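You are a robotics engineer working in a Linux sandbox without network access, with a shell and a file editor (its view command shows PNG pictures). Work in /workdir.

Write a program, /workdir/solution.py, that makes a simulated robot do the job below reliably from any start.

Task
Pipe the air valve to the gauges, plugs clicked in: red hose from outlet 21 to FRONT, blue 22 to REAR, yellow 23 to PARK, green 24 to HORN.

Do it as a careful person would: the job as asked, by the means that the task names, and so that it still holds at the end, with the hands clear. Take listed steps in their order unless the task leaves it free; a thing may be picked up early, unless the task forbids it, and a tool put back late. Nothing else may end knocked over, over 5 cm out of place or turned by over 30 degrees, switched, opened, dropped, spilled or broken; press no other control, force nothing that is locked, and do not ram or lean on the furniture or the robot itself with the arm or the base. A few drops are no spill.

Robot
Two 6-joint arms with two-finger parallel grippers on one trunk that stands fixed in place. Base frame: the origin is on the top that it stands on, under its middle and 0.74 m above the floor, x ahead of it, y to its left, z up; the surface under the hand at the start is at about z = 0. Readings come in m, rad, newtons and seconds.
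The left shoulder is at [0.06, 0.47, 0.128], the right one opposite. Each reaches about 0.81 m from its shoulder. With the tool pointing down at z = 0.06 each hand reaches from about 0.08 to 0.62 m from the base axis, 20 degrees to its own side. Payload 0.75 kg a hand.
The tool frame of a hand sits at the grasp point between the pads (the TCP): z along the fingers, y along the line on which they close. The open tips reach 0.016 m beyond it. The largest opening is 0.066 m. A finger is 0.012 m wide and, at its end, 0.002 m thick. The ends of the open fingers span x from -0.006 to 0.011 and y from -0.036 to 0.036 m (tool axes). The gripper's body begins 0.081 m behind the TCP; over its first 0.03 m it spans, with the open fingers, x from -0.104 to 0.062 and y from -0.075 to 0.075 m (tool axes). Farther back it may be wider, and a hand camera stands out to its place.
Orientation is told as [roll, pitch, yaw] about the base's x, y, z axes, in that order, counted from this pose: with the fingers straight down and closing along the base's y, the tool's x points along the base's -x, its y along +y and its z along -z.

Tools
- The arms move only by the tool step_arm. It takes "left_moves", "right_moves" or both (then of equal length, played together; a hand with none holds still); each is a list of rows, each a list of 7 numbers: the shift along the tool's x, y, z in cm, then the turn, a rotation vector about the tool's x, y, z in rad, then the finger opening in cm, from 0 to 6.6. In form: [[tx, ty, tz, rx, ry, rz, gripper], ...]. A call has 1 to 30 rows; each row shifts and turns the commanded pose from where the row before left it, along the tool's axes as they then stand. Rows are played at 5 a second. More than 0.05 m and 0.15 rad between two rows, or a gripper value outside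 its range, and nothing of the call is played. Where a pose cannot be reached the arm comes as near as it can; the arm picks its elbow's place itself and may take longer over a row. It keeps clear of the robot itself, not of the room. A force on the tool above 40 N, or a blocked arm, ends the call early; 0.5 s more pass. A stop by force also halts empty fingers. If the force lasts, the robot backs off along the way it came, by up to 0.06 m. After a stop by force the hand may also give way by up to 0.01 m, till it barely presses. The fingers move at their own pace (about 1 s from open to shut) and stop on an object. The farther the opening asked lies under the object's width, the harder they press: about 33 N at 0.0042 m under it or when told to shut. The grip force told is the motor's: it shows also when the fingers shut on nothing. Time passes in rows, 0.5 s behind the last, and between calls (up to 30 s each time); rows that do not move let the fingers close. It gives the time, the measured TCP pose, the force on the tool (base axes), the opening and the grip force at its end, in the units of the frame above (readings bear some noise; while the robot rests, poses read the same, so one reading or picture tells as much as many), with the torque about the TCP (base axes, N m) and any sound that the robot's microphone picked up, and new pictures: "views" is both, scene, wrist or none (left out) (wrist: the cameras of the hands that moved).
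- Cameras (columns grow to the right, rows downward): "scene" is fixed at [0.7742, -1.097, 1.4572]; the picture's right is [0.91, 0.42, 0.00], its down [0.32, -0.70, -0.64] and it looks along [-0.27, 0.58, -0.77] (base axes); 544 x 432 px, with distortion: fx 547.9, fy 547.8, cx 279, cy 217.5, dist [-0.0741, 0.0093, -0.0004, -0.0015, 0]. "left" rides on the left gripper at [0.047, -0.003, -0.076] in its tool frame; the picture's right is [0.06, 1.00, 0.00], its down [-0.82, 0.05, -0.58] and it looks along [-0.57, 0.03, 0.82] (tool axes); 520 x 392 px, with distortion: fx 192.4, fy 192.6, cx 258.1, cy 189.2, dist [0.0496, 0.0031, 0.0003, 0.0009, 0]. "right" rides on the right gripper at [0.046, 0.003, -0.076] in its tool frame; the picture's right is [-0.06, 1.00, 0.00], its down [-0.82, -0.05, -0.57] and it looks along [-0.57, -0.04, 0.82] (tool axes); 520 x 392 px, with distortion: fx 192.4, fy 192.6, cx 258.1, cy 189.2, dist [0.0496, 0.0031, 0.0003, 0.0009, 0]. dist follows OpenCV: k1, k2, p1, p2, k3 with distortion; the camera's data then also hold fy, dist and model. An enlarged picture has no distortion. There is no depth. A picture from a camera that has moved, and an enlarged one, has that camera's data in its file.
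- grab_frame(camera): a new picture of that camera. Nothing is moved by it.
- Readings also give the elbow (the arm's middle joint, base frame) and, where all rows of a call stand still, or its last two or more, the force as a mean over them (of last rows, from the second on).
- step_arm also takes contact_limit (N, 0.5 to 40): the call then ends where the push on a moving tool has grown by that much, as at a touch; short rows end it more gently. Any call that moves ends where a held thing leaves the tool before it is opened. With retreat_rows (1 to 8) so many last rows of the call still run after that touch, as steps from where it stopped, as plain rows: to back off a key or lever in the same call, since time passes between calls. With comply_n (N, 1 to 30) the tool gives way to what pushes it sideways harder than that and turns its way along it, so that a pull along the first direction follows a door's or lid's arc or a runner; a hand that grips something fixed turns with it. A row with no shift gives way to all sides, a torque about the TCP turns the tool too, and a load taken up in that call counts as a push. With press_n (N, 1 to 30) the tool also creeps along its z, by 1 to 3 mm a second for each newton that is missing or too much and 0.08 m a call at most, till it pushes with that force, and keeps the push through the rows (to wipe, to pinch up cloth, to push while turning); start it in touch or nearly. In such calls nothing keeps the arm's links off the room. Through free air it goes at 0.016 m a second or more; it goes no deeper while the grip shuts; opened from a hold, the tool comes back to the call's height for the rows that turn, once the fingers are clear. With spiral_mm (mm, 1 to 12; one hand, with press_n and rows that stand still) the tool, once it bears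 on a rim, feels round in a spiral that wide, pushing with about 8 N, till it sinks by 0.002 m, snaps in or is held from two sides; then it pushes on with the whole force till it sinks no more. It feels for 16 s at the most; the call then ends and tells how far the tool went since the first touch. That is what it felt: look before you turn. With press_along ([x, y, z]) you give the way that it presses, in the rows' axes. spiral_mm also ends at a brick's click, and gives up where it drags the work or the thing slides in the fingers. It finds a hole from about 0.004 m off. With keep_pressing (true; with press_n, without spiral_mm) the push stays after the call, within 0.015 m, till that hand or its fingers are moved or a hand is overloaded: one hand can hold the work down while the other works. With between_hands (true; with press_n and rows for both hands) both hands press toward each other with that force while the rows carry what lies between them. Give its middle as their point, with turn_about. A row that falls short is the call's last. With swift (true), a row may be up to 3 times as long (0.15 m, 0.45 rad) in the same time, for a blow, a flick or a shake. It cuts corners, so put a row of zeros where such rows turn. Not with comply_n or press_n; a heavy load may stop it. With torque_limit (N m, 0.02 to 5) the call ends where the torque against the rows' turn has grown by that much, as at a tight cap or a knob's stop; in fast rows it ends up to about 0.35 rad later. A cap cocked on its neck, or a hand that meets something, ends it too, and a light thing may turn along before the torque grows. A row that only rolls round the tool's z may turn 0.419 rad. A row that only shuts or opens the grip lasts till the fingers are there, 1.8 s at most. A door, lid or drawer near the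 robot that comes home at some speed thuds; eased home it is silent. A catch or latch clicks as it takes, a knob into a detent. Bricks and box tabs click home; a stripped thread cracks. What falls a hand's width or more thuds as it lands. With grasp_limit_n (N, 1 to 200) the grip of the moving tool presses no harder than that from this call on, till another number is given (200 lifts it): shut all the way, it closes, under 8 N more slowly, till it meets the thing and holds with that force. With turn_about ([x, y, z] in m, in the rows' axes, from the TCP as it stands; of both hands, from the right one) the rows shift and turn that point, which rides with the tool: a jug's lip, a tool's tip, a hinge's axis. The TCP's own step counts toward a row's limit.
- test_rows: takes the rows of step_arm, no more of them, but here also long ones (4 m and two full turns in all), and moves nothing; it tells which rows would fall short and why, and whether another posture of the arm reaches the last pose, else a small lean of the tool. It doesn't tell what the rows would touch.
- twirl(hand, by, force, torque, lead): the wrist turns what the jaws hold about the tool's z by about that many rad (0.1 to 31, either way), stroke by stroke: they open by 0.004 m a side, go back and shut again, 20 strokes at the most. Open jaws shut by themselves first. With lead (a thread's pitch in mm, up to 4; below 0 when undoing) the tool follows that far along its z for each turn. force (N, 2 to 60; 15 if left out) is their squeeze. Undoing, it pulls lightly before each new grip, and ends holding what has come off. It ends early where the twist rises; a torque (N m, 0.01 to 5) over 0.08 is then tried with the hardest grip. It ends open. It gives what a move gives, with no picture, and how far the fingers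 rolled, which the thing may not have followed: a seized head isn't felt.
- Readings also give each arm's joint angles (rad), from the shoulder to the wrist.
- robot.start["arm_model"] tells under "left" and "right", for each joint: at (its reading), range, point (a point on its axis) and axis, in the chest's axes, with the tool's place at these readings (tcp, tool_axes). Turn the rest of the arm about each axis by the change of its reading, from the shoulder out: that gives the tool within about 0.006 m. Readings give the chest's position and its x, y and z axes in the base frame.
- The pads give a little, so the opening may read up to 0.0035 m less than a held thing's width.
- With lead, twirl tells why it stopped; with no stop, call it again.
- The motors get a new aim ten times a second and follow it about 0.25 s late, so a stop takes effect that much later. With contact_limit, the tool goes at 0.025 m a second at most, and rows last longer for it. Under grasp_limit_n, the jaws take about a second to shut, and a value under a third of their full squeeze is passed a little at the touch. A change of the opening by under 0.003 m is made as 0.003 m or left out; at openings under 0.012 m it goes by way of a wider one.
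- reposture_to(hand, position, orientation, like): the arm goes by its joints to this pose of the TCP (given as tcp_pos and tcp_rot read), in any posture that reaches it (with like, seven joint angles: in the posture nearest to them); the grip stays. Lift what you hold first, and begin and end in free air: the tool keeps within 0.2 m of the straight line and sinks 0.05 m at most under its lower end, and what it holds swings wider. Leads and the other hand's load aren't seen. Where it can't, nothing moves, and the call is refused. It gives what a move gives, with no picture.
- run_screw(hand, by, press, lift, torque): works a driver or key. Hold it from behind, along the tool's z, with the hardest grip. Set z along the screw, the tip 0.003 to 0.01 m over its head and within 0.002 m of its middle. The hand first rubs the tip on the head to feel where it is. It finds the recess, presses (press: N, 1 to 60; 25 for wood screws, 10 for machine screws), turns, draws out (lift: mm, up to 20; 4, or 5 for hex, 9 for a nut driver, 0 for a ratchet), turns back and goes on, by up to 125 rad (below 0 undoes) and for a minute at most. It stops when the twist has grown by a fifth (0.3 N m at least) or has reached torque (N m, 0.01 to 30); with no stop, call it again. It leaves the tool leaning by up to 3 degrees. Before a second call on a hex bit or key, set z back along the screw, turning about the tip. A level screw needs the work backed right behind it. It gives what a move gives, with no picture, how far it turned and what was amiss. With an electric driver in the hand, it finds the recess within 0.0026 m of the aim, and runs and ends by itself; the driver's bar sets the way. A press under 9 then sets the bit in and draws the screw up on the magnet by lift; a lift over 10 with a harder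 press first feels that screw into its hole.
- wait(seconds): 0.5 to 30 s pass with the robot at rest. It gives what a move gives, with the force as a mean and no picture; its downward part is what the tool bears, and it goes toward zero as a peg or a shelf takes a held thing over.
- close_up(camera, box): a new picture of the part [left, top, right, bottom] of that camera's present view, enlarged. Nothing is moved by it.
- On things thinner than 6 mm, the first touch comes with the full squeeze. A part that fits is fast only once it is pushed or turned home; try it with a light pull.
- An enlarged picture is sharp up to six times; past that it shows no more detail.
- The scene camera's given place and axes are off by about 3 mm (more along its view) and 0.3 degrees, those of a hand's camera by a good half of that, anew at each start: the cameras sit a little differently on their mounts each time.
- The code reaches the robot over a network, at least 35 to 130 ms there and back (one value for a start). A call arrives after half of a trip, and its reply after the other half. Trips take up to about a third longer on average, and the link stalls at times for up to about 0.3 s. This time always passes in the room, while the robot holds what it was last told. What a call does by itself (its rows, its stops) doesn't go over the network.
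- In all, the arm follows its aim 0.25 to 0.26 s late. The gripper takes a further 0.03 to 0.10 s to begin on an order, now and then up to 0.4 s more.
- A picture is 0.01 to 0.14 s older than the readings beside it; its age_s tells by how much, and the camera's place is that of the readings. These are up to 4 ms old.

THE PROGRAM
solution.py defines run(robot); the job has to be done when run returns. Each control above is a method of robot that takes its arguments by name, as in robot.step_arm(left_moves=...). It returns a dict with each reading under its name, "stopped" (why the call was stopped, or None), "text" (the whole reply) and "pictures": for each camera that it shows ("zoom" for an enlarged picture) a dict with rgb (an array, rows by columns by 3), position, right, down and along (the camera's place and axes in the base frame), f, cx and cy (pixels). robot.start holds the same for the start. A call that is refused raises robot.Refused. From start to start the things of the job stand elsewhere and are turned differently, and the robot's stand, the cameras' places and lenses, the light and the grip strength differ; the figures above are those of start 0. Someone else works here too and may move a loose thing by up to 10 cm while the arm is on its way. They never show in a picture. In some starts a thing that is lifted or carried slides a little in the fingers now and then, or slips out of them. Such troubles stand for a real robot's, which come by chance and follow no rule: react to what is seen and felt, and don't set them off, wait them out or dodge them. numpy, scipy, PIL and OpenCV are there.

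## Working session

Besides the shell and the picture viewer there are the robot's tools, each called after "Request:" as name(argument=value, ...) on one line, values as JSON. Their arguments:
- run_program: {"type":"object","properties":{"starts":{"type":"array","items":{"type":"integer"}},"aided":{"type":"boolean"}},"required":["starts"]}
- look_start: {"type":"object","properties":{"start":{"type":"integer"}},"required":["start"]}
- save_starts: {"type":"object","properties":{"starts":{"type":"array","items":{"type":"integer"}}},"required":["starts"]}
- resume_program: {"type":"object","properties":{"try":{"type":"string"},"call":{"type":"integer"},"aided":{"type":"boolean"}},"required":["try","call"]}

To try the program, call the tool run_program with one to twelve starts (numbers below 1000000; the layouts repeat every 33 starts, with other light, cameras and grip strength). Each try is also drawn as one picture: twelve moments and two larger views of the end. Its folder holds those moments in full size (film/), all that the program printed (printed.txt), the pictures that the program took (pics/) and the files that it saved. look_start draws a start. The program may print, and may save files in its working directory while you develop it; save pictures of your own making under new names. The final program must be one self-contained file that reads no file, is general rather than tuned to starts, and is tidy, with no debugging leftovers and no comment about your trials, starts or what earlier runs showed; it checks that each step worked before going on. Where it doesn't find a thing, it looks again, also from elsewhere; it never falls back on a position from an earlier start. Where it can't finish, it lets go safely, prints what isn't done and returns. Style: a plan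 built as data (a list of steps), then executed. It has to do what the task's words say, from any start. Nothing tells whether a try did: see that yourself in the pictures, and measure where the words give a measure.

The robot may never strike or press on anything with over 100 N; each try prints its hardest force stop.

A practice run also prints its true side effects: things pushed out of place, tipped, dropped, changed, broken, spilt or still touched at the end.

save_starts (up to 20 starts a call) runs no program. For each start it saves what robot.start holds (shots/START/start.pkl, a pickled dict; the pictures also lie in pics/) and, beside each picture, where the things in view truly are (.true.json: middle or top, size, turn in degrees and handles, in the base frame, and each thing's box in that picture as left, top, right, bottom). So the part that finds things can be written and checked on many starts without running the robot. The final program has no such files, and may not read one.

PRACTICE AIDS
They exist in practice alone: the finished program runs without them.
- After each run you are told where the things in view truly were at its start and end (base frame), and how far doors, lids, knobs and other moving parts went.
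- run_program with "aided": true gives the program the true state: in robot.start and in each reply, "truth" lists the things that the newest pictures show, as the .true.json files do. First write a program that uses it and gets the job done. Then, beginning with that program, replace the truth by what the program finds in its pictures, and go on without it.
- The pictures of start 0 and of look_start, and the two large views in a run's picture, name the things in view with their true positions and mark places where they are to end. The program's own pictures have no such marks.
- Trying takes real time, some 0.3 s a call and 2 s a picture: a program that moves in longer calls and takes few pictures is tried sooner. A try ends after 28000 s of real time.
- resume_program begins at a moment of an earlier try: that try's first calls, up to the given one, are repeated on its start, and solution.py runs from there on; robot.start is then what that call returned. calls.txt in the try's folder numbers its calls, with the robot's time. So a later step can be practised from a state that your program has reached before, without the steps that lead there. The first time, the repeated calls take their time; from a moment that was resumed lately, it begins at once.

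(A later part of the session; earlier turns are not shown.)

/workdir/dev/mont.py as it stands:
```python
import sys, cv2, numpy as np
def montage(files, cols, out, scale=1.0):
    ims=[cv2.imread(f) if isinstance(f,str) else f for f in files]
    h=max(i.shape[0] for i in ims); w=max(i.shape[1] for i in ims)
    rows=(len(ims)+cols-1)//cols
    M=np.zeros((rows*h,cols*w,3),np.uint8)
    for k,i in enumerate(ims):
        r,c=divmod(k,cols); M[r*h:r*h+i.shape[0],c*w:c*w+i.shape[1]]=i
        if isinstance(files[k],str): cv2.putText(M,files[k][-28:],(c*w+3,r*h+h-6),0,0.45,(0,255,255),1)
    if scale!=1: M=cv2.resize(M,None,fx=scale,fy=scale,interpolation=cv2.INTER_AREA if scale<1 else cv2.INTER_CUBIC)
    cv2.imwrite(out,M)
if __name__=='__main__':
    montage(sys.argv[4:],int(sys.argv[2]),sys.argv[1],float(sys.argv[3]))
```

View /workdir/view/a.png

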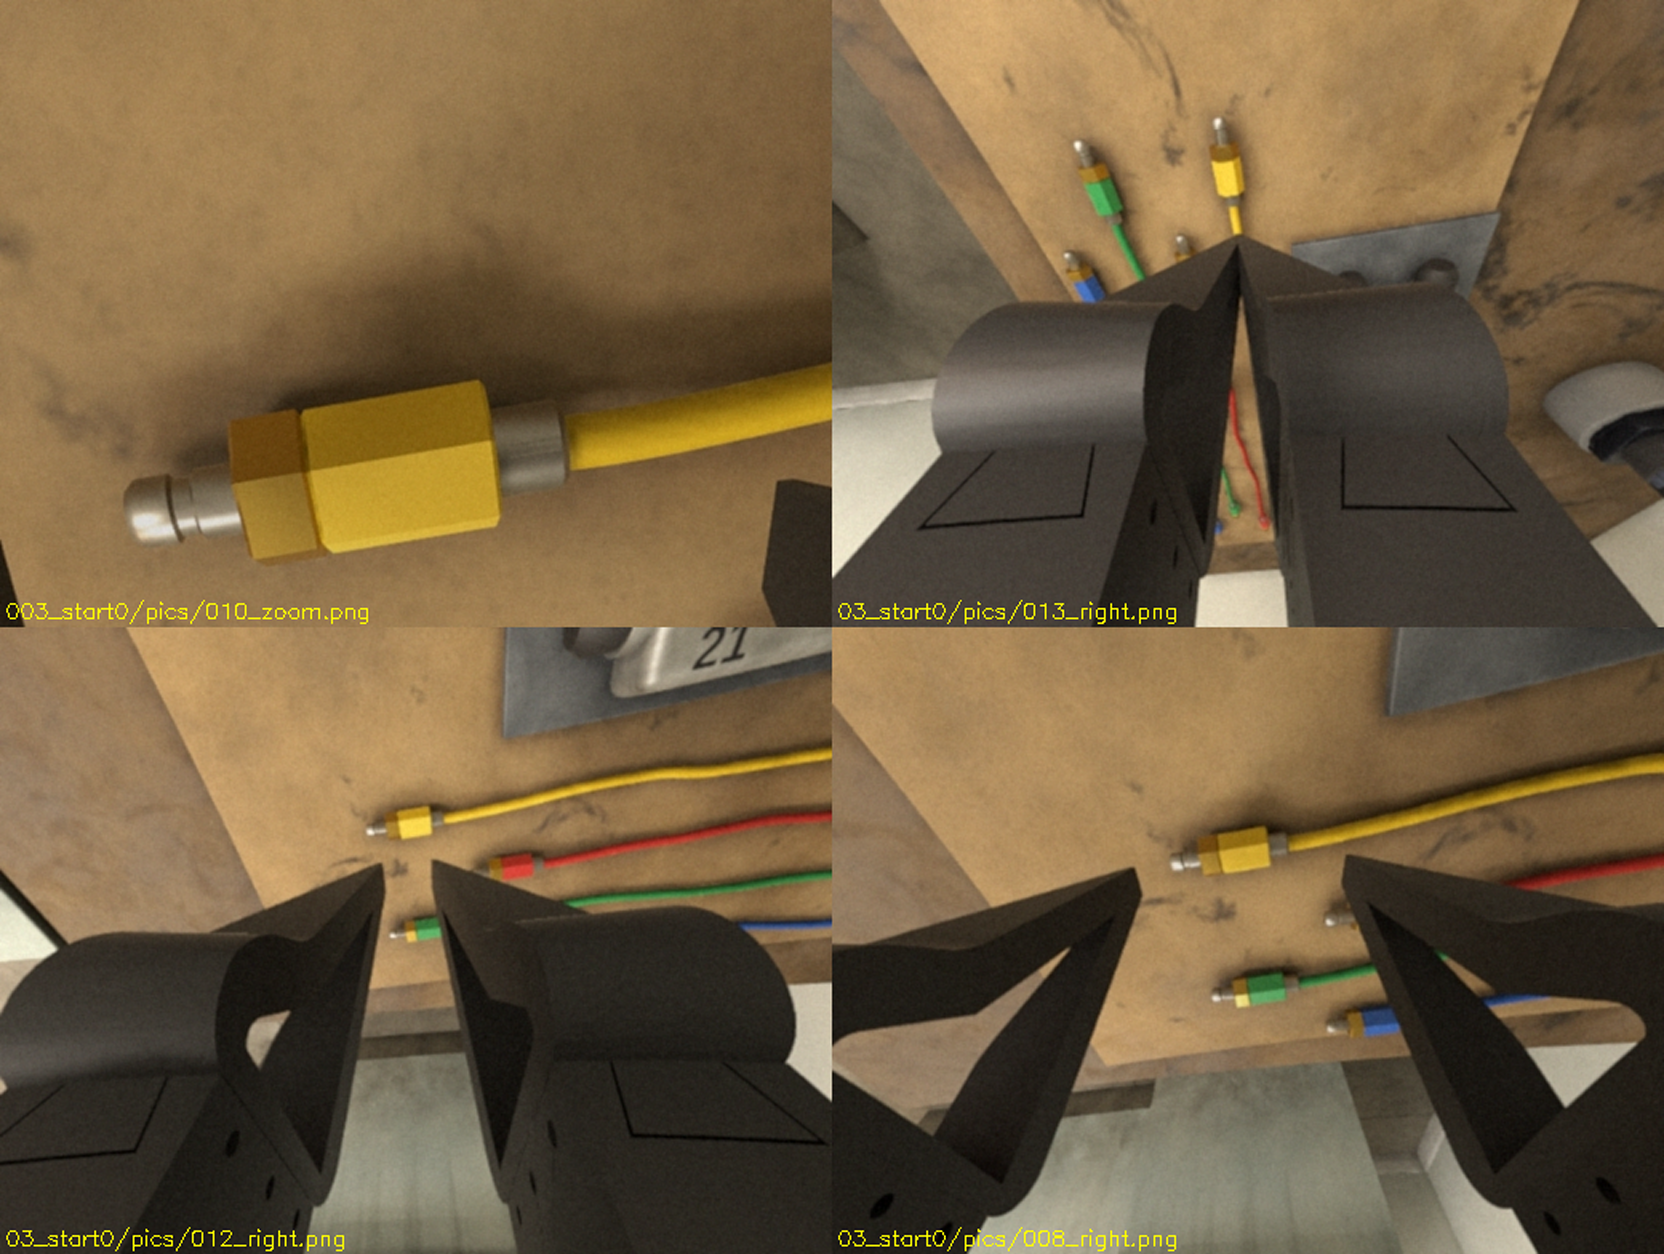

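```bash
cd /workdir; cat > dev/kin.py <<'EOF'
import numpy as np, pickle, json
from scipy.spatial.transform import Rotation as Rot
np.set_printoptions(precision=4,suppress=True,linewidth=160)
def Rz(a): return Rot.from_rotvec([0,0,a]).as_matrix()
def Ry(a): return Rot.from_rotvec([0,a,0]).as_matrix()
LIM=np.array([[-3.05,3.05],[-1.815,1.2217],[0.035,3.1],[-3.05,3.05],[-1.8326,2.199],[-3.05,3.05]])
def fk(h,q,all=False):
    s=1 if h=='right' else -1
    p=np.array([0.06,-0.47*s,0.128]);R=Rz(s*q[0])@Ry(q[1]);e=p+R@[0.0595,0,0.3];R=R@Ry(q[2]);w=e+R@[0,0,0.3]
    R=R@Rz(s*q[3])@Ry(q[4])@Rz(s*q[5]); t=w+R@[0,0,0.1997]
    return (t,R,e,w) if all else (t,R)
def ik(h,t,R):
    s=1 if h=='right' else -1
    w=t-R[:,2]*0.1997-np.array([0.06,-0.47*s,0.128])
    az=np.arctan2(w[1],w[0]);r=np.hypot(w[0],w[1]);d=np.linalg.norm(w)
    L1=np.hypot(0.0595,0.3);L2=0.3;o=np.arctan2(0.0595,0.3)
    c=(d*d-L1*L1-L2*L2)/(2*L1*L2)
    if abs(c)>1: return None
    e=np.arccos(c); a=np.arctan2(r,w[2])-np.arctan2(L2*np.sin(e),L1+L2*np.cos(e))
    q1=a-o;q2=e+o
    M=(Rz(az)@Ry(q1+q2)).T@R
    q4=np.arccos(M[2,2]);q3=np.arctan2(M[1,2],M[0,2]);q5=np.arctan2(M[2,1],-M[2,0])
    return np.array([s*az,q1,q2,s*q3,q4,s*q5])
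def tool(az,lean):
    # az: azimuth of the tool +x (camera side) when upright; lean>0: fingers swing toward the camera side
    return Rz(az)@np.diag([1.,-1,-1])@Ry(lean)
if __name__=='__main__':
    print(fk('right',[0.92,0.363,1.044,0.002,1.758,0.909]), fk('left',[0.881,0.173,1.23,0.002,1.759,0.878]))
    a=np.radians(40)
    for h in ('right','left'):
        Q=[]
        for s in range(33):
            T=json.load(open(f'/workdir/shots/{s}/pics/000_scene.true.json'))['things']
            rig=[x for x in T if x['name'].endswith('rig')][0]
            P=[x for x in T if 'plug' in x['name'] and (x['centre'][1]<rig['centre'][1])==(h=='right')]
            for x in P:
                az=np.radians(x['yaw'])+(0 if h=='right' else np.pi)
                for dz in (0,0.1):
                    q=ik(h,np.array(x['centre'])+[0,0,0.005+dz],tool(az,a))
                    if q is None: print(s,h,x['name'],'far',dz)
                    else: Q.append(q)
        print(h,'pick',np.min(Q,0),np.max(Q,0))
    for h,offs in (('right',[(0.03,-0.17),(0.03,-0.11),(-0.035,-0.17),(-0.035,-0.11)]),('left',[(0.03,0.03),(0.03,0.18)])):
        for off in offs:
          for azd in ((-45,-70,-90,-135,180,150) if h=='right' else (90,60,45,20,0)):
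            Q=[];bad=0
            for s in range(33):
                T=json.load(open(f'/workdir/shots/{s}/pics/000_scene.true.json'))['things']
                rig=[x for x in T if x['name'].endswith('rig')][0]
                y=np.radians(rig['yaw']-90)
                p=np.array([*rig['centre'][:2],0.08])+Rz(y)@[*off,0]
                q=ik(h,p,tool(y+np.radians(azd),a-np.pi/2))
                if q is None: bad+=1
                else: Q.append(q)
            print(h,off,azd,bad,np.min(Q,0).round(2),np.max(Q,0).round(2))
EOF
python3 dev/kin.py
```

```text
(array([ 0.3344, -0.109 ,  0.2366]), array([[-0.9998, -0.0115, -0.0157],
       [-0.0112,  0.9998, -0.0174],
       [ 0.0159, -0.0173, -0.9997]])) (array([0.3155, 0.1597, 0.2637]), array([[-0.9999,  0.0035, -0.0145],
       [ 0.0032,  0.9999,  0.0145],
       [ 0.0146,  0.0144, -0.9998]]))
10 right red hose plug far 0
10 right red hose plug far 0.1
10 right blue hose plug far 0
10 right blue hose plug far 0.1
13 right red hose plug far 0
13 right red hose plug far 0.1
13 right blue hose plug far 0
13 right blue hose plug far 0.1
14 right blue hose plug far 0
14 right blue hose plug far 0.1
20 right blue hose plug far 0.1
24 right red hose plug far 0
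24 right red hose plug far 0.1
24 right blue hose plug far 0
24 right blue hose plug far 0.1
26 right blue hose plug far 0.1
27 right red hose plug far 0.1
27 right blue hose plug far 0
27 right blue hose plug far 0.1
right pick [ 0.541   0.1585  0.303  -0.6357  1.2942 -1.09  ] [ 1.0326  1.2105  1.9995 -0.2822  2.2848 -0.4118]
2 left green hose plug far 0.1
16 left green hose plug far 0.1
32 left green hose plug far 0.1
left pick [ 0.3777  0.1372  0.3266 -0.6939  1.2192 -1.1365] [ 1.013   1.1612  2.0297 -0.2893  2.2338 -0.4158]
right (0.03, -0.17) -45 0 [ 0.31  0.2   1.55  0.71  1.09 -2.42] [ 0.85  0.54  2.11  1.01  1.49 -1.92]
right (0.03, -0.17) -70 0 [ 0.25  0.03  1.86  0.92  0.67 -2.29] [ 0.92  0.35  2.35  1.24  1.23 -1.82]
right (0.03, -0.17) -90 0 [ 0.25 -0.12  2.02  1.13  0.31 -2.2 ] [ 1.03  0.26  2.53  1.52  1.   -1.77]
right (0.03, -0.17) -135 0 [ 0.59 -0.34  1.99 -3.07  0.15 -3.07] [1.36 0.28 2.74 3.06 0.53 3.08]
right (0.03, -0.17) 180 0 [ 1.14 -0.11  1.49 -1.37  0.73  1.94] [ 1.47  0.57  2.53 -0.93  1.28  2.2 ]
right (0.03, -0.17) 150 0 [ 1.21  0.1   0.99 -1.01  1.13  2.07] [ 1.43  0.84  2.26 -0.75  1.77  2.33]
right (0.03, -0.11) -45 0 [ 0.46  0.27  1.3   0.78  1.11 -2.31] [ 0.92  0.67  2.    0.98  1.44 -1.77]
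right (0.03, -0.11) -70 0 [ 0.43  0.1   1.64  1.    0.66 -2.19] [ 0.99  0.49  2.26  1.22  1.14 -1.64]
right (0.03, -0.11) -90 0 [ 0.46 -0.04  1.8   1.22  0.29 -2.12] [ 1.09  0.39  2.44  1.49  0.87 -1.44]
right (0.03, -0.11) -135 0 [ 0.84 -0.18  1.73 -3.04  0.15 -2.91] [1.37 0.43 2.6  2.88 0.57 3.05]
right (0.03, -0.11) 180 0 [ 1.25  0.04  1.12 -1.27  0.82  1.81] [ 1.47  0.77  2.34 -0.89  1.38  2.16]
right (0.03, -0.11) 150 1 [ 1.27  0.24  0.41 -0.94  1.22  1.83] [ 1.45  1.13  2.05 -0.77  1.9   2.29]
right (-0.035, -0.17) -45 0 [ 0.37  0.05  1.76  0.74  0.96 -2.45] [ 0.98  0.42  2.33  1.09  1.4  -1.92]
right (-0.035, -0.17) -70 0 [ 0.29 -0.14  2.02  0.96  0.54 -2.33] [ 1.08  0.26  2.56  1.36  1.17 -1.84]
right (-0.035, -0.17) -90 0 [ 0.29 -0.32  2.14  1.17  0.18 -2.22] [ 1.21  0.18  2.73  1.77  0.95 -1.87]
right (-0.035, -0.17) -135 0 [ 0.83 -0.52  1.99 -2.68  0.11 -2.72] [1.53 0.28 2.86 2.68 0.66 2.72]
right (-0.035, -0.17) 180 0 [ 1.42 -0.19  1.46 -1.21  0.91  2.02] [ 1.65  0.59  2.61 -0.88  1.38  2.29]
right (-0.035, -0.17) 150 0 [ 1.4   0.04  0.97 -0.9   1.24  2.16] [ 1.58  0.85  2.34 -0.7   1.85  2.44]
right (-0.035, -0.11) -45 0 [ 0.54  0.13  1.51  0.83  0.98 -2.34] [ 1.04  0.56  2.22  1.05  1.33 -1.78]
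right (-0.035, -0.11) -70 0 [ 0.51 -0.05  1.79  1.07  0.53 -2.23] [ 1.13  0.4   2.46  1.34  1.06 -1.64]
right (-0.035, -0.11) -90 0 [ 0.56 -0.19  1.9   1.26  0.16 -2.14] [ 1.25  0.33  2.61  1.72  0.79 -1.39]
right (-0.035, -0.11) -135 0 [ 1.09 -0.28  1.73 -2.29  0.21  1.68] [ 1.52  0.43  2.7  -1.16  0.69  2.43]
right (-0.035, -0.11) 180 0 [ 1.45 -0.02  1.08 -1.16  0.96  1.89] [ 1.64  0.79  2.42 -0.87  1.48  2.25]
right (-0.035, -0.11) 150 1 [ 1.42  0.19  0.5  -0.86  1.31  1.94] [ 1.59  1.09  2.12 -0.72  1.95  2.39]
left (0.03, 0.03) 90 0 [ 0.51 -0.04  1.71  1.15  0.33 -2.12] [ 1.08  0.45  2.44  1.47  0.85 -1.4 ]
left (0.03, 0.03) 60 0 [ 0.48  0.16  1.4   0.93  0.87 -2.24] [ 0.94  0.62  2.16  1.12  1.24 -1.67]
left (0.03, 0.03) 45 0 [ 0.51  0.26  1.16  0.8   1.12 -2.31] [ 0.91  0.75  2.01  0.99  1.41 -1.74]
left (0.03, 0.03) 20 0 [ 0.59  0.42  0.41  0.6   1.54 -2.46] [ 0.92  1.14  1.75  0.86  1.82 -1.74]
left (0.03, 0.03) 0 11 [ 0.68  0.53  0.42  0.44  1.78 -2.63] [ 0.96  1.13  1.57  0.78  2.08 -1.99]
left (0.03, 0.18) 90 0 [-0.08 -0.15  2.21  0.95  0.46 -2.33] [ 0.85  0.13  2.57  1.58  1.18 -1.96]
left (0.03, 0.18) 60 0 [ 0.02  0.07  1.92  0.69  0.95 -2.49] [ 0.71  0.32  2.3   1.13  1.45 -2.03]
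left (0.03, 0.18) 45 0 [ 0.09  0.15  1.75  0.57  1.16 -2.57] [ 0.69  0.42  2.18  0.99  1.57 -2.09]
left (0.03, 0.18) 20 0 [ 0.24  0.27  1.43  0.37  1.48 -2.75] [ 0.72  0.6   2.01  0.79  1.73 -2.21]
left (0.03, 0.18) 0 0 [ 0.37  0.33  1.17  0.2   1.7  -2.93] [ 0.79  0.74  1.91  0.65  1.91 -2.33]
```

```bash
cd /workdir; cat > dev/base.py <<'EOF'
import numpy as np, pickle, cv2
from scipy.spatial.transform import Rotation as Rot
np.set_printoptions(precision=4,suppress=True,linewidth=160)
R0=np.diag([-1.,1.,-1.])
def Rz(a): return Rot.from_rotvec([0,0,a]).as_matrix()
def Ry(a): return Rot.from_rotvec([0,a,0]).as_matrix()
def rotm(rpy): return Rot.from_euler('xyz',rpy).as_matrix()@R0
def tool(az,lean): return Rz(np.radians(az))@np.diag([1.,-1,-1])@Ry(np.radians(lean))
def rows_to(p0,Ra,p1,Rb,g,step=0.03,rstep=0.12):
    rv=Rot.from_matrix(Ra.T@Rb).as_rotvec()
    n=int(max(1,np.ceil(np.linalg.norm(p1-p0)/step),np.ceil(np.linalg.norm(rv)/rstep)))
    rows=[];R=Ra
    for i in range(n):
        rows.append([*(R.T@(p1-p0)/n*100),*(rv/n),g]); R=R@Rot.from_rotvec(rv/n).as_matrix()
    return [[float(x) for x in r] for r in rows]
LOG=[]
class Hand:
    def __init__(s,robot,name):
        s.robot=robot;s.name=name;s.r=robot.start;s.p,s.R=s.meas();s.g=min(6.6,s.r[name+'_width']*100)
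    def meas(s): return np.array(s.r[s.name+'_tcp_pos']),rotm(s.r[s.name+'_tcp_rot'])
    def go(s,p=None,R=None,g=None,step=0.03,rstep=0.12,still=0,quiet=False,**kw):
        p=s.p if p is None else np.array(p,float);R=s.R if R is None else R
        if g is not None: s.g=g
        rows=rows_to(s.p,s.R,p,R,s.g,step,rstep)+[[0,0,0,0,0,0,s.g]]*still
        for i in range(0,len(rows),30):
            s.r=s.robot.step_arm(**{s.name+'_moves':rows[i:i+30]},**kw)
            if s.r['stopped']: break
        s.p,s.R=p,R
        m,M=s.meas();n=s.name
        extra=[l for l in s.r['text'].split('\n') if not l.startswith(('left_','right_','chest','time_s','left joints','right joints'))]
        if not quiet: print(n,'t',s.r['time_s'],'pos',m,'err',((m-p)*1000).round(1),np.degrees(Rot.from_matrix(M@R.T).as_rotvec()).round(1),'F',s.r[n+'_wrist_force'],'w',s.r[n+'_width'],s.r[n+'_grasp_force'],s.r['stopped'],extra)
        if s.r['stopped']: s.p,s.R=m,M
        return s.r
    def shot(s,box=None,cam=None,tag=''):
        cam=cam or s.name
        r=s.robot.grab_frame(camera=cam) if box is None else s.robot.close_up(camera=cam,box=[int(b) for b in box])
        pic=list(r['pictures'].values())[0]
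        LOG.append(dict(cam=cam,pic=pic,tag=tag,r={k:v for k,v in s.r.items() if k not in('pictures','arm_model')}))
        return pic
def project(pic,X):
    X=np.atleast_2d(X);C=(X-pic['position'])@np.array([pic['right'],pic['down'],pic['along']]).T
    K=np.array([[pic['f'],0,pic['cx']],[0,pic.get('fy',pic['f']),pic['cy']],[0,0,1]])
    return cv2.projectPoints(C,np.zeros(3),np.zeros(3),K,np.array(pic.get('dist',np.zeros(5)),float))[0][:,0]
def box_at(c,w,size):
    h=w*size[1]/size[0];x=np.clip(c[0]-w/2,0,size[0]-w);y=np.clip(c[1]-h/2,0,size[1]-h)
    return [x,y,x+w,y+h]
def save(): pickle.dump(LOG,open('log.pkl','wb'))
EOF
cat dev/base.py > solution.py; cat >> solution.py <<'EOF'
def run(robot):
    T=robot.start['truth'];rig=[x for x in T if x['name'].endswith('rig')][0]
    c=np.array([*rig['centre'][:2],0]);Y=Rz(np.radians(rig['yaw']-90))
    L=Hand(robot,'left');R=Hand(robot,'right')
    L.go([0.3,0.42,0.25],tool(180,0));R.go([0.3,-0.42,0.25],tool(180,0))
    sc=robot.start['pictures']['scene']
    for y in (-0.14,0,0.12):
        R.shot(box_at(project(sc,c+Y@[0,y,0.04])[0],110/np.linalg.norm(sc['position']-c)*1.5,(544,432)),'scene')
    for H,s in ((R,-1),(L,1)):
        for off,az,lean in (([-0.03,0,0.25],180,0),([-0.0,0.12*s,0.17],180,0),([0.0,0.12*s,0.17],180,-20),([0.02,0.18*s,0.15],90*s,-25),([0.02,0.2*s,0.12],90*s,-45),([0.05,0.15*s,0.15],50*s,-40),([0.05,0.1*s,0.17],90*s,0)):
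            H.go(c+Y@off,tool(az,lean));H.shot();H.shot([130,0,390,196])
        H.go([0.3,0.42*s,0.25],tool(180,0))
    save()
EOF
```

```text
(no output)
```

Request:
run_program(starts=[7,5], aided=true)

```text
start 7: the program ran to its end; ended at 45 s after 49 calls; force stops 0; side effects: none; picture: runs/004_start7/film.png
truly, at the start (base frame, m): red air hose middle [0.408, 0.01, 0.016]; red hose plug middle [0.42, -0.243, 0.019], turned -87.0 degrees; red hose plug middle [0.398, 0.263, 0.019], turned -86.0 degrees; blue air hose middle [0.488, 0.013, 0.016]; blue hose plug middle [0.5, -0.24, 0.019], turned -86.0 degrees; blue hose plug middle [0.478, 0.267, 0.019], turned -86.0 degrees; yellow air hose middle [0.371, -0.056, 0.016]; yellow hose plug middle [0.383, -0.309, 0.019], turned -87.0 degrees; yellow hose plug middle [0.361, 0.198, 0.019], turned -86.0 degrees; green air hose middle [0.451, -0.052, 0.016]; green hose plug middle [0.462, -0.306, 0.019], turned -87.0 degrees; green hose plug middle [0.441, 0.201, 0.019], turned -86.0 degrees; air valve test rig middle [0.264, -0.028, 0.058], turned 92.0 degrees; air valve job board middle [0.352, -0.024, 0.006], turned 92.0 degrees
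truly, at the end (base frame, m): red air hose middle [0.408, 0.01, 0.016]; red hose plug middle [0.42, -0.243, 0.019], turned -87.0 degrees; red hose plug middle [0.398, 0.263, 0.019], turned -86.0 degrees; blue air hose middle [0.488, 0.013, 0.016]; blue hose plug middle [0.5, -0.24, 0.019], turned -86.0 degrees; blue hose plug middle [0.478, 0.267, 0.019], turned -86.0 degrees; yellow air hose middle [0.371, -0.056, 0.016]; yellow hose plug middle [0.383, -0.309, 0.019], turned -87.0 degrees; yellow hose plug middle [0.361, 0.198, 0.019], turned -86.0 degrees; green air hose middle [0.451, -0.052, 0.016]; green hose plug middle [0.462, -0.306, 0.019], turned -87.0 degrees; green hose plug middle [0.441, 0.201, 0.019], turned -86.0 degrees; folded red t-shirt middle [0.226, -0.743, 0.029], turned 91.0 degrees; folded red t-shirt middle [0.219, -0.746, 0.009], turned 89.0 degrees; air valve test rig middle [0.264, -0.028, 0.058], turned 92.0 degrees
left t 2.4 pos [0.3014 0.4188 0.2491] err [ 1.4 -1.2 -0.9] [-0.6 -0.   0.3] F [0.7, 0.8, 0.8] w 0.066 0.0 None []
right t 5.0 pos [ 0.3002 -0.4197  0.2499] err [ 0.2  0.3 -0.1] [ 0.4  0.2 -0. ] F [1.3, 0.1, 0.7] w 0.066 0.1 None []
right t 8.6 pos [ 0.2335 -0.0315  0.2498] err [-0.5 -2.5 -0.2] [-0.5 -0.1  0.3] F [-1.0, -4.0, -2.6] w 0.066 0.0 None []
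right t 10.2 pos [ 0.2678 -0.145   0.1695] err [-0.4  2.9 -0.5] [-0.6  0.   0. ] F [1.2, 2.6, 1.6] w 0.066 0.1 None []
right t 11.6 pos [ 0.2684 -0.147   0.1689] err [ 0.2  0.9 -1.1] [-0.1  0.3 -0. ] F [1.2, 2.1, 0.4] w 0.066 0.0 None []
right t 15.3 pos [ 0.2863 -0.2094  0.1496] err [-4.  -2.2 -0.4] [0.2 0.1 0.2] F [-1.9, -0.9, -1.7] w 0.066 0.2 None []
right t 16.6 pos [ 0.2915 -0.2261  0.1248] err [0.5 1.1 4.8] [ 0.1 -0.7  0.6] F [0.2, 0.5, 1.0] w 0.066 0.1 None []
right t 18.5 pos [ 0.3177 -0.1795  0.1504] err [-1.5 -3.3  0.4] [ 0.4  0.5 -0.9] F [-1.7, -1.0, 0.0] w 0.066 0.1 None []
right t 21.0 pos [ 0.3163 -0.13    0.17  ] err [-1.2 -3.8  0. ] [0.2 0.  0.2] F [-1.0, -2.9, -1.0] w 0.066 0.0 None []
right t 24.5 pos [ 0.3014 -0.4197  0.2488] err [ 1.4  0.3 -1.2] [ 0.8 -0.1  0.8] F [1.3, 0.3, 1.4] w 0.066 0.2 None []
left t 28.4 pos [ 0.2376 -0.011   0.2487] err [ 3.6 18.  -1.3] [ 0.5 -0.4 -0.2] F [0.5, 1.6, -0.8] w 0.066 0.0 None ['left hand out of reach, approached as far as the arm can: row 16 (row 16: the arm is stretched; short by 0.019 m and 0.0 rad)']
left t 30.4 pos [0.263  0.1073 0.1652] err [ 3.2 15.4 -4.8] [ 0.8 -0.2  0.1] F [1.4, -2.7, 0.6] w 0.066 0.0 None []
left t 31.9 pos [0.2651 0.1091 0.1652] err [ 5.3 17.2 -4.8] [0.4 0.1 0.1] F [1.9, -2.0, 0.2] w 0.066 0.1 None []
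left t 35.4 pos [0.2784 0.1701 0.1505] err [ 0.7 17.5  0.5] [-0.1 -0.4 -0.1] F [-1.8, 2.0, -0.1] w 0.066 0.0 None []
left t 36.7 pos [0.2796 0.188  0.1204] err [ 2.6 15.4  0.4] [ 0.  -0.2 -0.5] F [0.6, -0.4, -0.3] w 0.066 0.1 None []
left t 38.6 pos [0.3111 0.1439 0.1483] err [ 2.4 20.2 -1.7] [-0.1  0.4  0.7] F [-2.0, 0.5, 0.1] w 0.066 0.0 None []
left t 41.1 pos [0.3131 0.0944 0.1686] err [ 2.6 20.7 -1.4] [-0.2  0.  -0.2] F [-2.5, 3.3, -1.0] w 0.066 0.1 None []
left t 44.8 pos [0.3041 0.4376 0.245 ] err [ 4.1 17.6 -5. ] [-0.6  0.2 -0.9] F [0.6, -0.1, 1.0] w 0.066 0.1 None []

start 5: the program ran to its end; ended at 45 s after 49 calls; force stops 0; side effects: none; picture: runs/004_start5/film.png
truly, at the start (base frame, m): red air hose middle [0.415, -0.01, 0.016]; red hose plug middle [0.412, -0.263, 0.019], turned -90.0 degrees; red hose plug middle [0.419, 0.244, 0.019], turned -89.0 degrees; blue air hose middle [0.495, -0.011, 0.016]; blue hose plug middle [0.492, -0.265, 0.019], turned -90.0 degrees; blue hose plug middle [0.499, 0.242, 0.019], turned -89.0 degrees; yellow air hose middle [0.374, -0.073, 0.016]; yellow hose plug middle [0.371, -0.327, 0.019], turned -90.0 degrees; yellow hose plug middle [0.378, 0.18, 0.019], turned -89.0 degrees; green air hose middle [0.454, -0.075, 0.016]; green hose plug middle [0.451, -0.328, 0.019], turned -90.0 degrees; green hose plug middle [0.458, 0.179, 0.019], turned -89.0 degrees; air valve test rig middle [0.269, -0.04, 0.058], turned 89.0 degrees; air valve job board middle [0.357, -0.041, 0.006], turned 89.0 degrees
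truly, at the end (base frame, m): red air hose middle [0.415, -0.01, 0.016]; red hose plug middle [0.412, -0.263, 0.019], turned -90.0 degrees; red hose plug middle [0.419, 0.244, 0.019], turned -89.0 degrees; blue air hose middle [0.495, -0.011, 0.016]; blue hose plug middle [0.492, -0.265, 0.019], turned -90.0 degrees; blue hose plug middle [0.499, 0.242, 0.019], turned -89.0 degrees; yellow air hose middle [0.374, -0.073, 0.016]; yellow hose plug middle [0.371, -0.327, 0.019], turned -90.0 degrees; yellow hose plug middle [0.378, 0.18, 0.019], turned -89.0 degrees; green air hose middle [0.454, -0.075, 0.016]; green hose plug middle [0.451, -0.328, 0.019], turned -90.0 degrees; green hose plug middle [0.458, 0.179, 0.019], turned -89.0 degrees; folded red t-shirt middle [0.226, -0.743, 0.029], turned 91.0 degrees; folded red t-shirt middle [0.219, -0.746, 0.009], turned 89.0 degrees; air valve test rig middle [0.269, -0.04, 0.058], turned 89.0 degrees
left t 2.6 pos [0.3004 0.4194 0.2491] err [ 0.4 -0.6 -0.9] [-0.7 -0.1  0.2] F [0.8, 0.3, 0.3] w 0.066 0.1 None []
right t 5.0 pos [ 0.3002 -0.4179  0.2489] err [ 0.2  2.1 -1.1] [ 0.4  0.1 -0. ] F [1.3, -0.1, 0.4] w 0.066 0.0 None []
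right t 8.5 pos [ 0.2401 -0.0435  0.2519] err [ 1.1 -4.   1.9] [-0.4 -0.2  0.3] F [-1.1, -3.1, -1.9] w 0.066 0.1 None []
right t 10.3 pos [ 0.2672 -0.1573  0.1683] err [ 0.3  2.7 -1.7] [-0.6  0.   0. ] F [1.2, 2.9, 1.1] w 0.066 0.0 None []
right t 11.7 pos [ 0.2672 -0.1585  0.168 ] err [ 0.3  1.5 -2. ] [-0.5  0.3  0.1] F [-0.1, 1.9, -1.0] w 0.066 0.0 None []
right t 15.3 pos [ 0.2826 -0.2202  0.1506] err [-3.3  0.1  0.6] [ 0.4 -0.1 -0. ] F [-2.4, -1.0, 0.0] w 0.066 0.1 None []
right t 16.7 pos [ 0.2859 -0.2381  0.1247] err [0.4 2.2 4.7] [ 0.  -0.8  0.4] F [-0.2, -0.2, 0.7] w 0.066 0.1 None []
right t 18.8 pos [ 0.3155 -0.1918  0.1515] err [-0.9 -1.   1.5] [ 0.1  0.3 -1. ] F [-2.7, -0.8, -0.1] w 0.066 0.0 None []
right t 21.4 pos [ 0.3173 -0.1419  0.171 ] err [ 0.1 -1.   1. ] [ 0.3 -0.2  0.1] F [-1.1, -2.5, -0.2] w 0.066 0.0 None []
right t 25.0 pos [ 0.3003 -0.4177  0.2481] err [ 0.3  2.3 -1.9] [0.7 0.4 0.8] F [1.2, -0.7, 0.2] w 0.066 0.1 None []
left t 28.6 pos [ 0.2438 -0.0081  0.251 ] err [ 4.8 31.4  1. ] [ 0.1 -0.3 -0.2] F [-1.6, 2.7, 0.0] w 0.066 0.1 None ['left hand out of reach, approached as far as the arm can: row 15 (row 15: the arm is stretched; short by 0.003 m and 0.0 rad)']
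left t 30.5 pos [0.2764 0.1086 0.1655] err [ 5.3 28.6 -4.5] [0.6 0.  0.2] F [1.6, -2.5, 0.4] w 0.066 0.0 None []
left t 31.9 pos [0.2755 0.1101 0.1659] err [ 4.4 30.1 -4.1] [ 0.5  0.3 -0.1] F [1.2, -2.7, 0.0] w 0.066 0.0 None []
left t 35.5 pos [0.2941 0.1729 0.1514] err [ 2.  33.3  1.4] [-0.4 -0.4  0.1] F [-2.0, 0.3, 0.0] w 0.066 0.1 None []
left t 36.9 pos [0.2964 0.1907 0.1208] err [ 3.9 31.1  0.8] [ 0.1 -0.3 -0.4] F [1.1, -0.8, 0.6] w 0.066 0.1 None []
left t 38.9 pos [0.325  0.1442 0.1509] err [ 3.4 35.1  0.9] [-0.1  0.2  0.7] F [-2.1, 1.8, 0.6] w 0.066 0.0 None []
left t 41.7 pos [0.3256 0.0938 0.1692] err [ 4.9 34.7 -0.8] [0.2 0.  0.1] F [-0.6, 1.9, -0.8] w 0.066 0.0 None []
left t 45.3 pos [0.304  0.4505 0.2441] err [ 4.  30.5 -5.9] [-0.9  0.2 -0.3] F [2.0, 0.5, 1.2] w 0.066 0.1 None []
```

```bash
cd /workdir; cat > dev/showlog.py <<'EOF'
import sys,pickle; sys.path.insert(0,'/workdir/dev')
from mont import *
L=pickle.load(open(sys.argv[1]+'/log.pkl','rb'))
idx=eval(sys.argv[2]) if sys.argv[2]!='all' else range(len(L))
ims=[]
for i in idx:
    im=np.ascontiguousarray(L[i]['pic']['rgb'][...,::-1]); cv2.putText(im,f"{i} {L[i]['cam']} {L[i]['tag']}",(3,16),0,0.55,(255,0,255),2); ims.append(im)
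montage(ims,int(sys.argv[3]),'/workdir/view/a.png',float(sys.argv[4]) if len(sys.argv)>4 else 1)
EOF
python3 dev/showlog.py runs/004_start7 "[0,1,2,3,6,8,10,12,14,16,17,20,24,26,28,30]" 4 0.9
```

```text
(no output)
```

View /workdir/view/a.png

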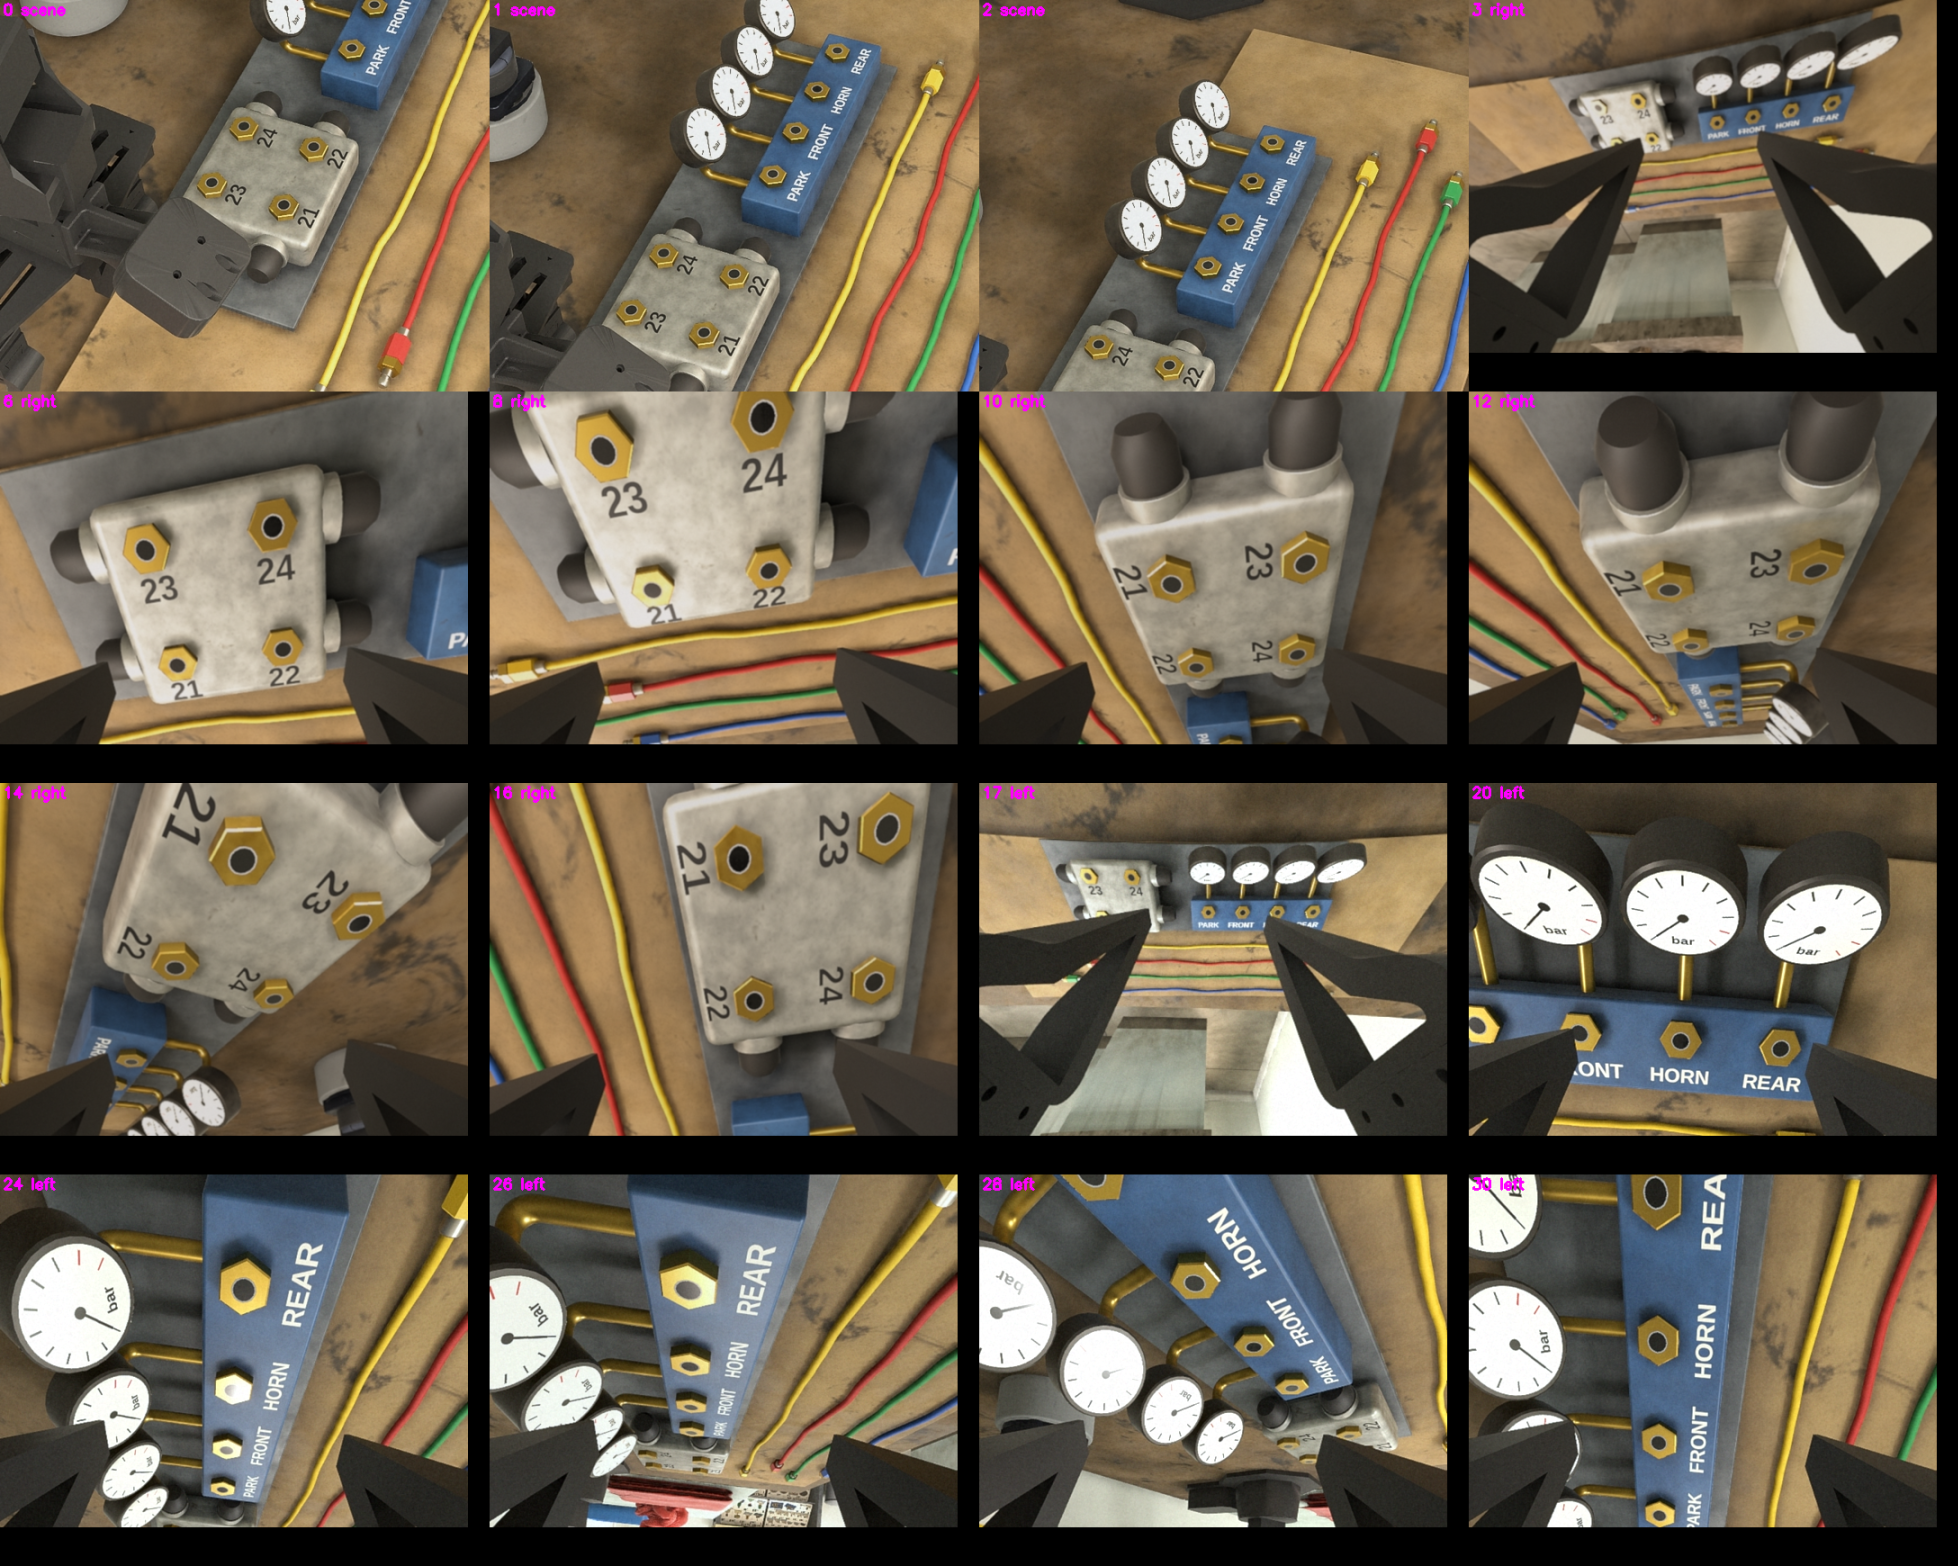

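```bash
cd /workdir; cat > dev/ba.py <<'EOF'
import sys,json; sys.path.insert(0,'/workdir/dev')
from base import *
from scipy.optimize import least_squares
from scipy import ndimage as ndi
def holes(rgb):
    f=cv2.GaussianBlur(rgb.astype(np.float32),(0,0),0.7)
    y=(np.minimum(f[...,0],f[...,1]*1.25)-f[...,2])/(f.max(2)+10)
    m=(y>0.45)
    filled=ndi.binary_fill_holes(m); lab,n=ndi.label(filled&~m); out=[]
    for i in range(1,n+1):
        c=(lab==i); a=c.sum()
        if a<8: continue
        cs,_=cv2.findContours(c.astype(np.uint8),cv2.RETR_EXTERNAL,cv2.CHAIN_APPROX_NONE)
        if len(cs[0])<6: continue
        e=cv2.fitEllipse(cs[0]); ea=np.pi*(e[1][0]+1)*(e[1][1]+1)/4
        if abs(ea/a-1)>0.12: continue
        yy,xx=np.nonzero(c); out.append((xx.mean(),yy.mean(),max(e[1])+1))
    return np.array(out).reshape(-1,3)
def ray(pic,uv):
    K=np.array([[pic['f'],0,pic['cx']],[0,pic.get('fy',pic['f']),pic['cy']],[0,0,1]])
    n=cv2.undistortPoints(np.array(uv,float).reshape(-1,1,2),K,np.array(pic.get('dist',np.zeros(5)),float))[:,0]
    return np.c_[n,np.ones(len(n))]
if __name__=='__main__':
  for run,s in (('004_start7',7),('004_start5',5)):
    L=pickle.load(open(f'runs/{run}/log.pkl','rb'))
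    rig=[x for x in json.load(open(f'shots/{s}/pics/000_scene.true.json'))['things'] if x['name'].endswith('rig')][0]
    c=np.array([*rig['centre'][:2],0]);Y=Rz(np.radians(rig['yaw']-90))
    for e in L[:3]:
        p=e['pic'];h=holes(p['rgb']);d=ray(p,h[:,:2])@np.array([p['right'],p['down'],p['along']])
        for z in (0.05,):
            X=p['position']+d*((z-p['position'][2])/d[:,2])[:,None]
            print(s,z,((X-c)@Y)[:,:2].round(4).tolist(),(Y.T@d[0]/-d[0,2]).round(2))
EOF
python3 dev/ba.py
```

```text
7 0.05 [[0.0207, 0.0277], [-0.0284, -0.0844], [0.032, -0.0835], [-0.0277, -0.1451], [0.0327, -0.1442]] [-0.35  0.88 -1.  ]
7 0.05 [[0.0186, 0.1954], [0.0192, 0.1393], [0.02, 0.0835], [0.0206, 0.0278], [-0.0286, -0.0843], [0.0318, -0.0834], [-0.0277, -0.145], [0.0326, -0.1442]] [-0.35  1.08 -1.  ]
7 0.05 [[0.0187, 0.1953], [0.0194, 0.1394], [0.02, 0.0836], [0.0206, 0.0279], [-0.0285, -0.0842], [0.032, -0.0835]] [-0.35  1.08 -1.  ]
5 0.05 [[-0.0385, -0.1655], [0.0225, -0.1647], [-0.0387, -0.1045], [0.0222, -0.1039], [0.0116, 0.0077], [0.0114, 0.0636]] [-0.47 -0.77 -1.  ]
5 0.05 [[-0.0384, -0.1653], [0.0224, -0.1649], [-0.0387, -0.1043], [0.0223, -0.1038], [0.0117, 0.0078], [0.0115, 0.0635], [0.0111, 0.1193], [0.011, 0.1751]] [-0.47 -0.77 -1.  ]
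5 0.05 [[0.0223, -0.1038], [0.0117, 0.0077], [0.0114, 0.0637], [0.0112, 0.1193], [0.011, 0.1752]] [-0.4 -0.7 -1. ]
```

```bash
cd /workdir; cat > dev/ba2.py <<'EOF'
from ba import *
P0=np.array([[0.0235,-0.155,0.061],[0.0235,-0.095,0.061],[-0.0365,-0.155,0.061],[-0.0365,-0.095,0.061]]+[[0.012,0.017+0.055*i,0.061] for i in range(4)])
views=[]
for run,s in (('004_start7',7),('004_start5',5)):
    L=pickle.load(open(f'runs/{run}/log.pkl','rb'))
    rig=[x for x in json.load(open(f'shots/{s}/pics/000_scene.true.json'))['things'] if x['name'].endswith('rig')][0]
    c=np.array([*rig['centre'][:2],0]);Y=Rz(np.radians(rig['yaw']-90))
    groups={}
    for k,e in enumerate(L):
        p=e['pic'];key=(e['cam'],tuple(p['position']),tuple(p['along']))
        h=holes(p['rgb'])
        if not len(h): continue
        r=ray(p,h[:,:2]); groups.setdefault(key,dict(p=p,k=k,obs=[]))['obs']+= [(rr,p['f'],hh[2]) for rr,hh in zip(r,h)]
    for key,g in groups.items():
        p=g['p'];Rc=Rot.from_matrix(np.array([p['right'],p['down'],p['along']]).T).as_matrix()
        Rc=Y.T@Rc;pc=Y.T@(p['position']-c)
        obs=g['obs'];D=np.array([o[0] for o in obs]);D/=np.linalg.norm(D,axis=1)[:,None]
        C=(P0-pc)@Rc;C/=np.linalg.norm(C,axis=1)[:,None]
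        best=None
        for d in D:
            for cc in C:
                ax=np.cross(cc,d)
                if np.linalg.norm(ax)>0.2: continue
                Q=Rot.from_rotvec(ax).apply(C); dist=np.linalg.norm(D[:,None]-Q[None],axis=2)
                thr=0.012/np.linalg.norm(pc-P0.mean(0))
                sc=np.minimum(dist.min(1),thr).sum()+0.3*np.linalg.norm(ax)
                if best is None or sc<best[0]: best=(sc,dist.argmin(1),dist.min(1)<thr)
        if best is None: continue
        o=[(j,ob) for j,ok,ob in zip(best[1],best[2],obs) if ok]
        if len(set(j for j,_ in o))>=3: views.append(dict(s=s,cam=key[0],k=g['k'],R=Rc,p=pc,o=o))
def res(x,show=False):
    P=x[:24].reshape(8,3);out=[(P-P0).ravel()/0.02]
    for i,v in enumerate(views):
        d=x[24+6*i:30+6*i];R=Rot.from_rotvec(d[3:]).as_matrix()@v['R'];p=v['p']+d[:3]
        e=[]
        for j,(r,f,sz) in v['o']:
            C=(P[j]-p)@R;e+=list((C[:2]/C[2]-r[:2])*f/0.3)
        out+=[e,d[:3]/(0.003 if v['cam']=='scene' else 0.008),d[3:]/(0.01 if v['cam']=='scene' else 0.06)]
        if show: print(v['s'],v['cam'],v['k'],sorted(set(int(j) for j,_ in v['o'])),'rms',(np.std(e)*0.3).round(2),'dp',(d[:3]*1000).round(1),'dr',np.degrees(d[3:]).round(1),'tool',np.degrees(d[3:]@v['R']).round(1),'dia',np.median([sz/f*((P[j]-p)@R)[2]*1000 for j,(r,f,sz) in v['o']]).round(2))
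    return np.concatenate(out)
r=least_squares(res,np.r_[P0.ravel(),np.zeros(6*len(views))],loss='soft_l1',x_scale=0.01)
res(r.x,True);print(r.x[:24].reshape(8,3))
EOF
cd /workdir; PYTHONPATH=dev python3 dev/ba2.py
```

```text
Traceback (most recent call last):
  File "/workdir/dev/ba2.py", line 1, in <module>
    from ba import *
  File "/workdir/dev/ba.py", line 2, in <module>
    from base import *
  File "/workdir/dev/base.py", line 1, in <module>
    import numpy as np, pickle, cv2
ModuleNotFoundError: No module named 'cv2'
```

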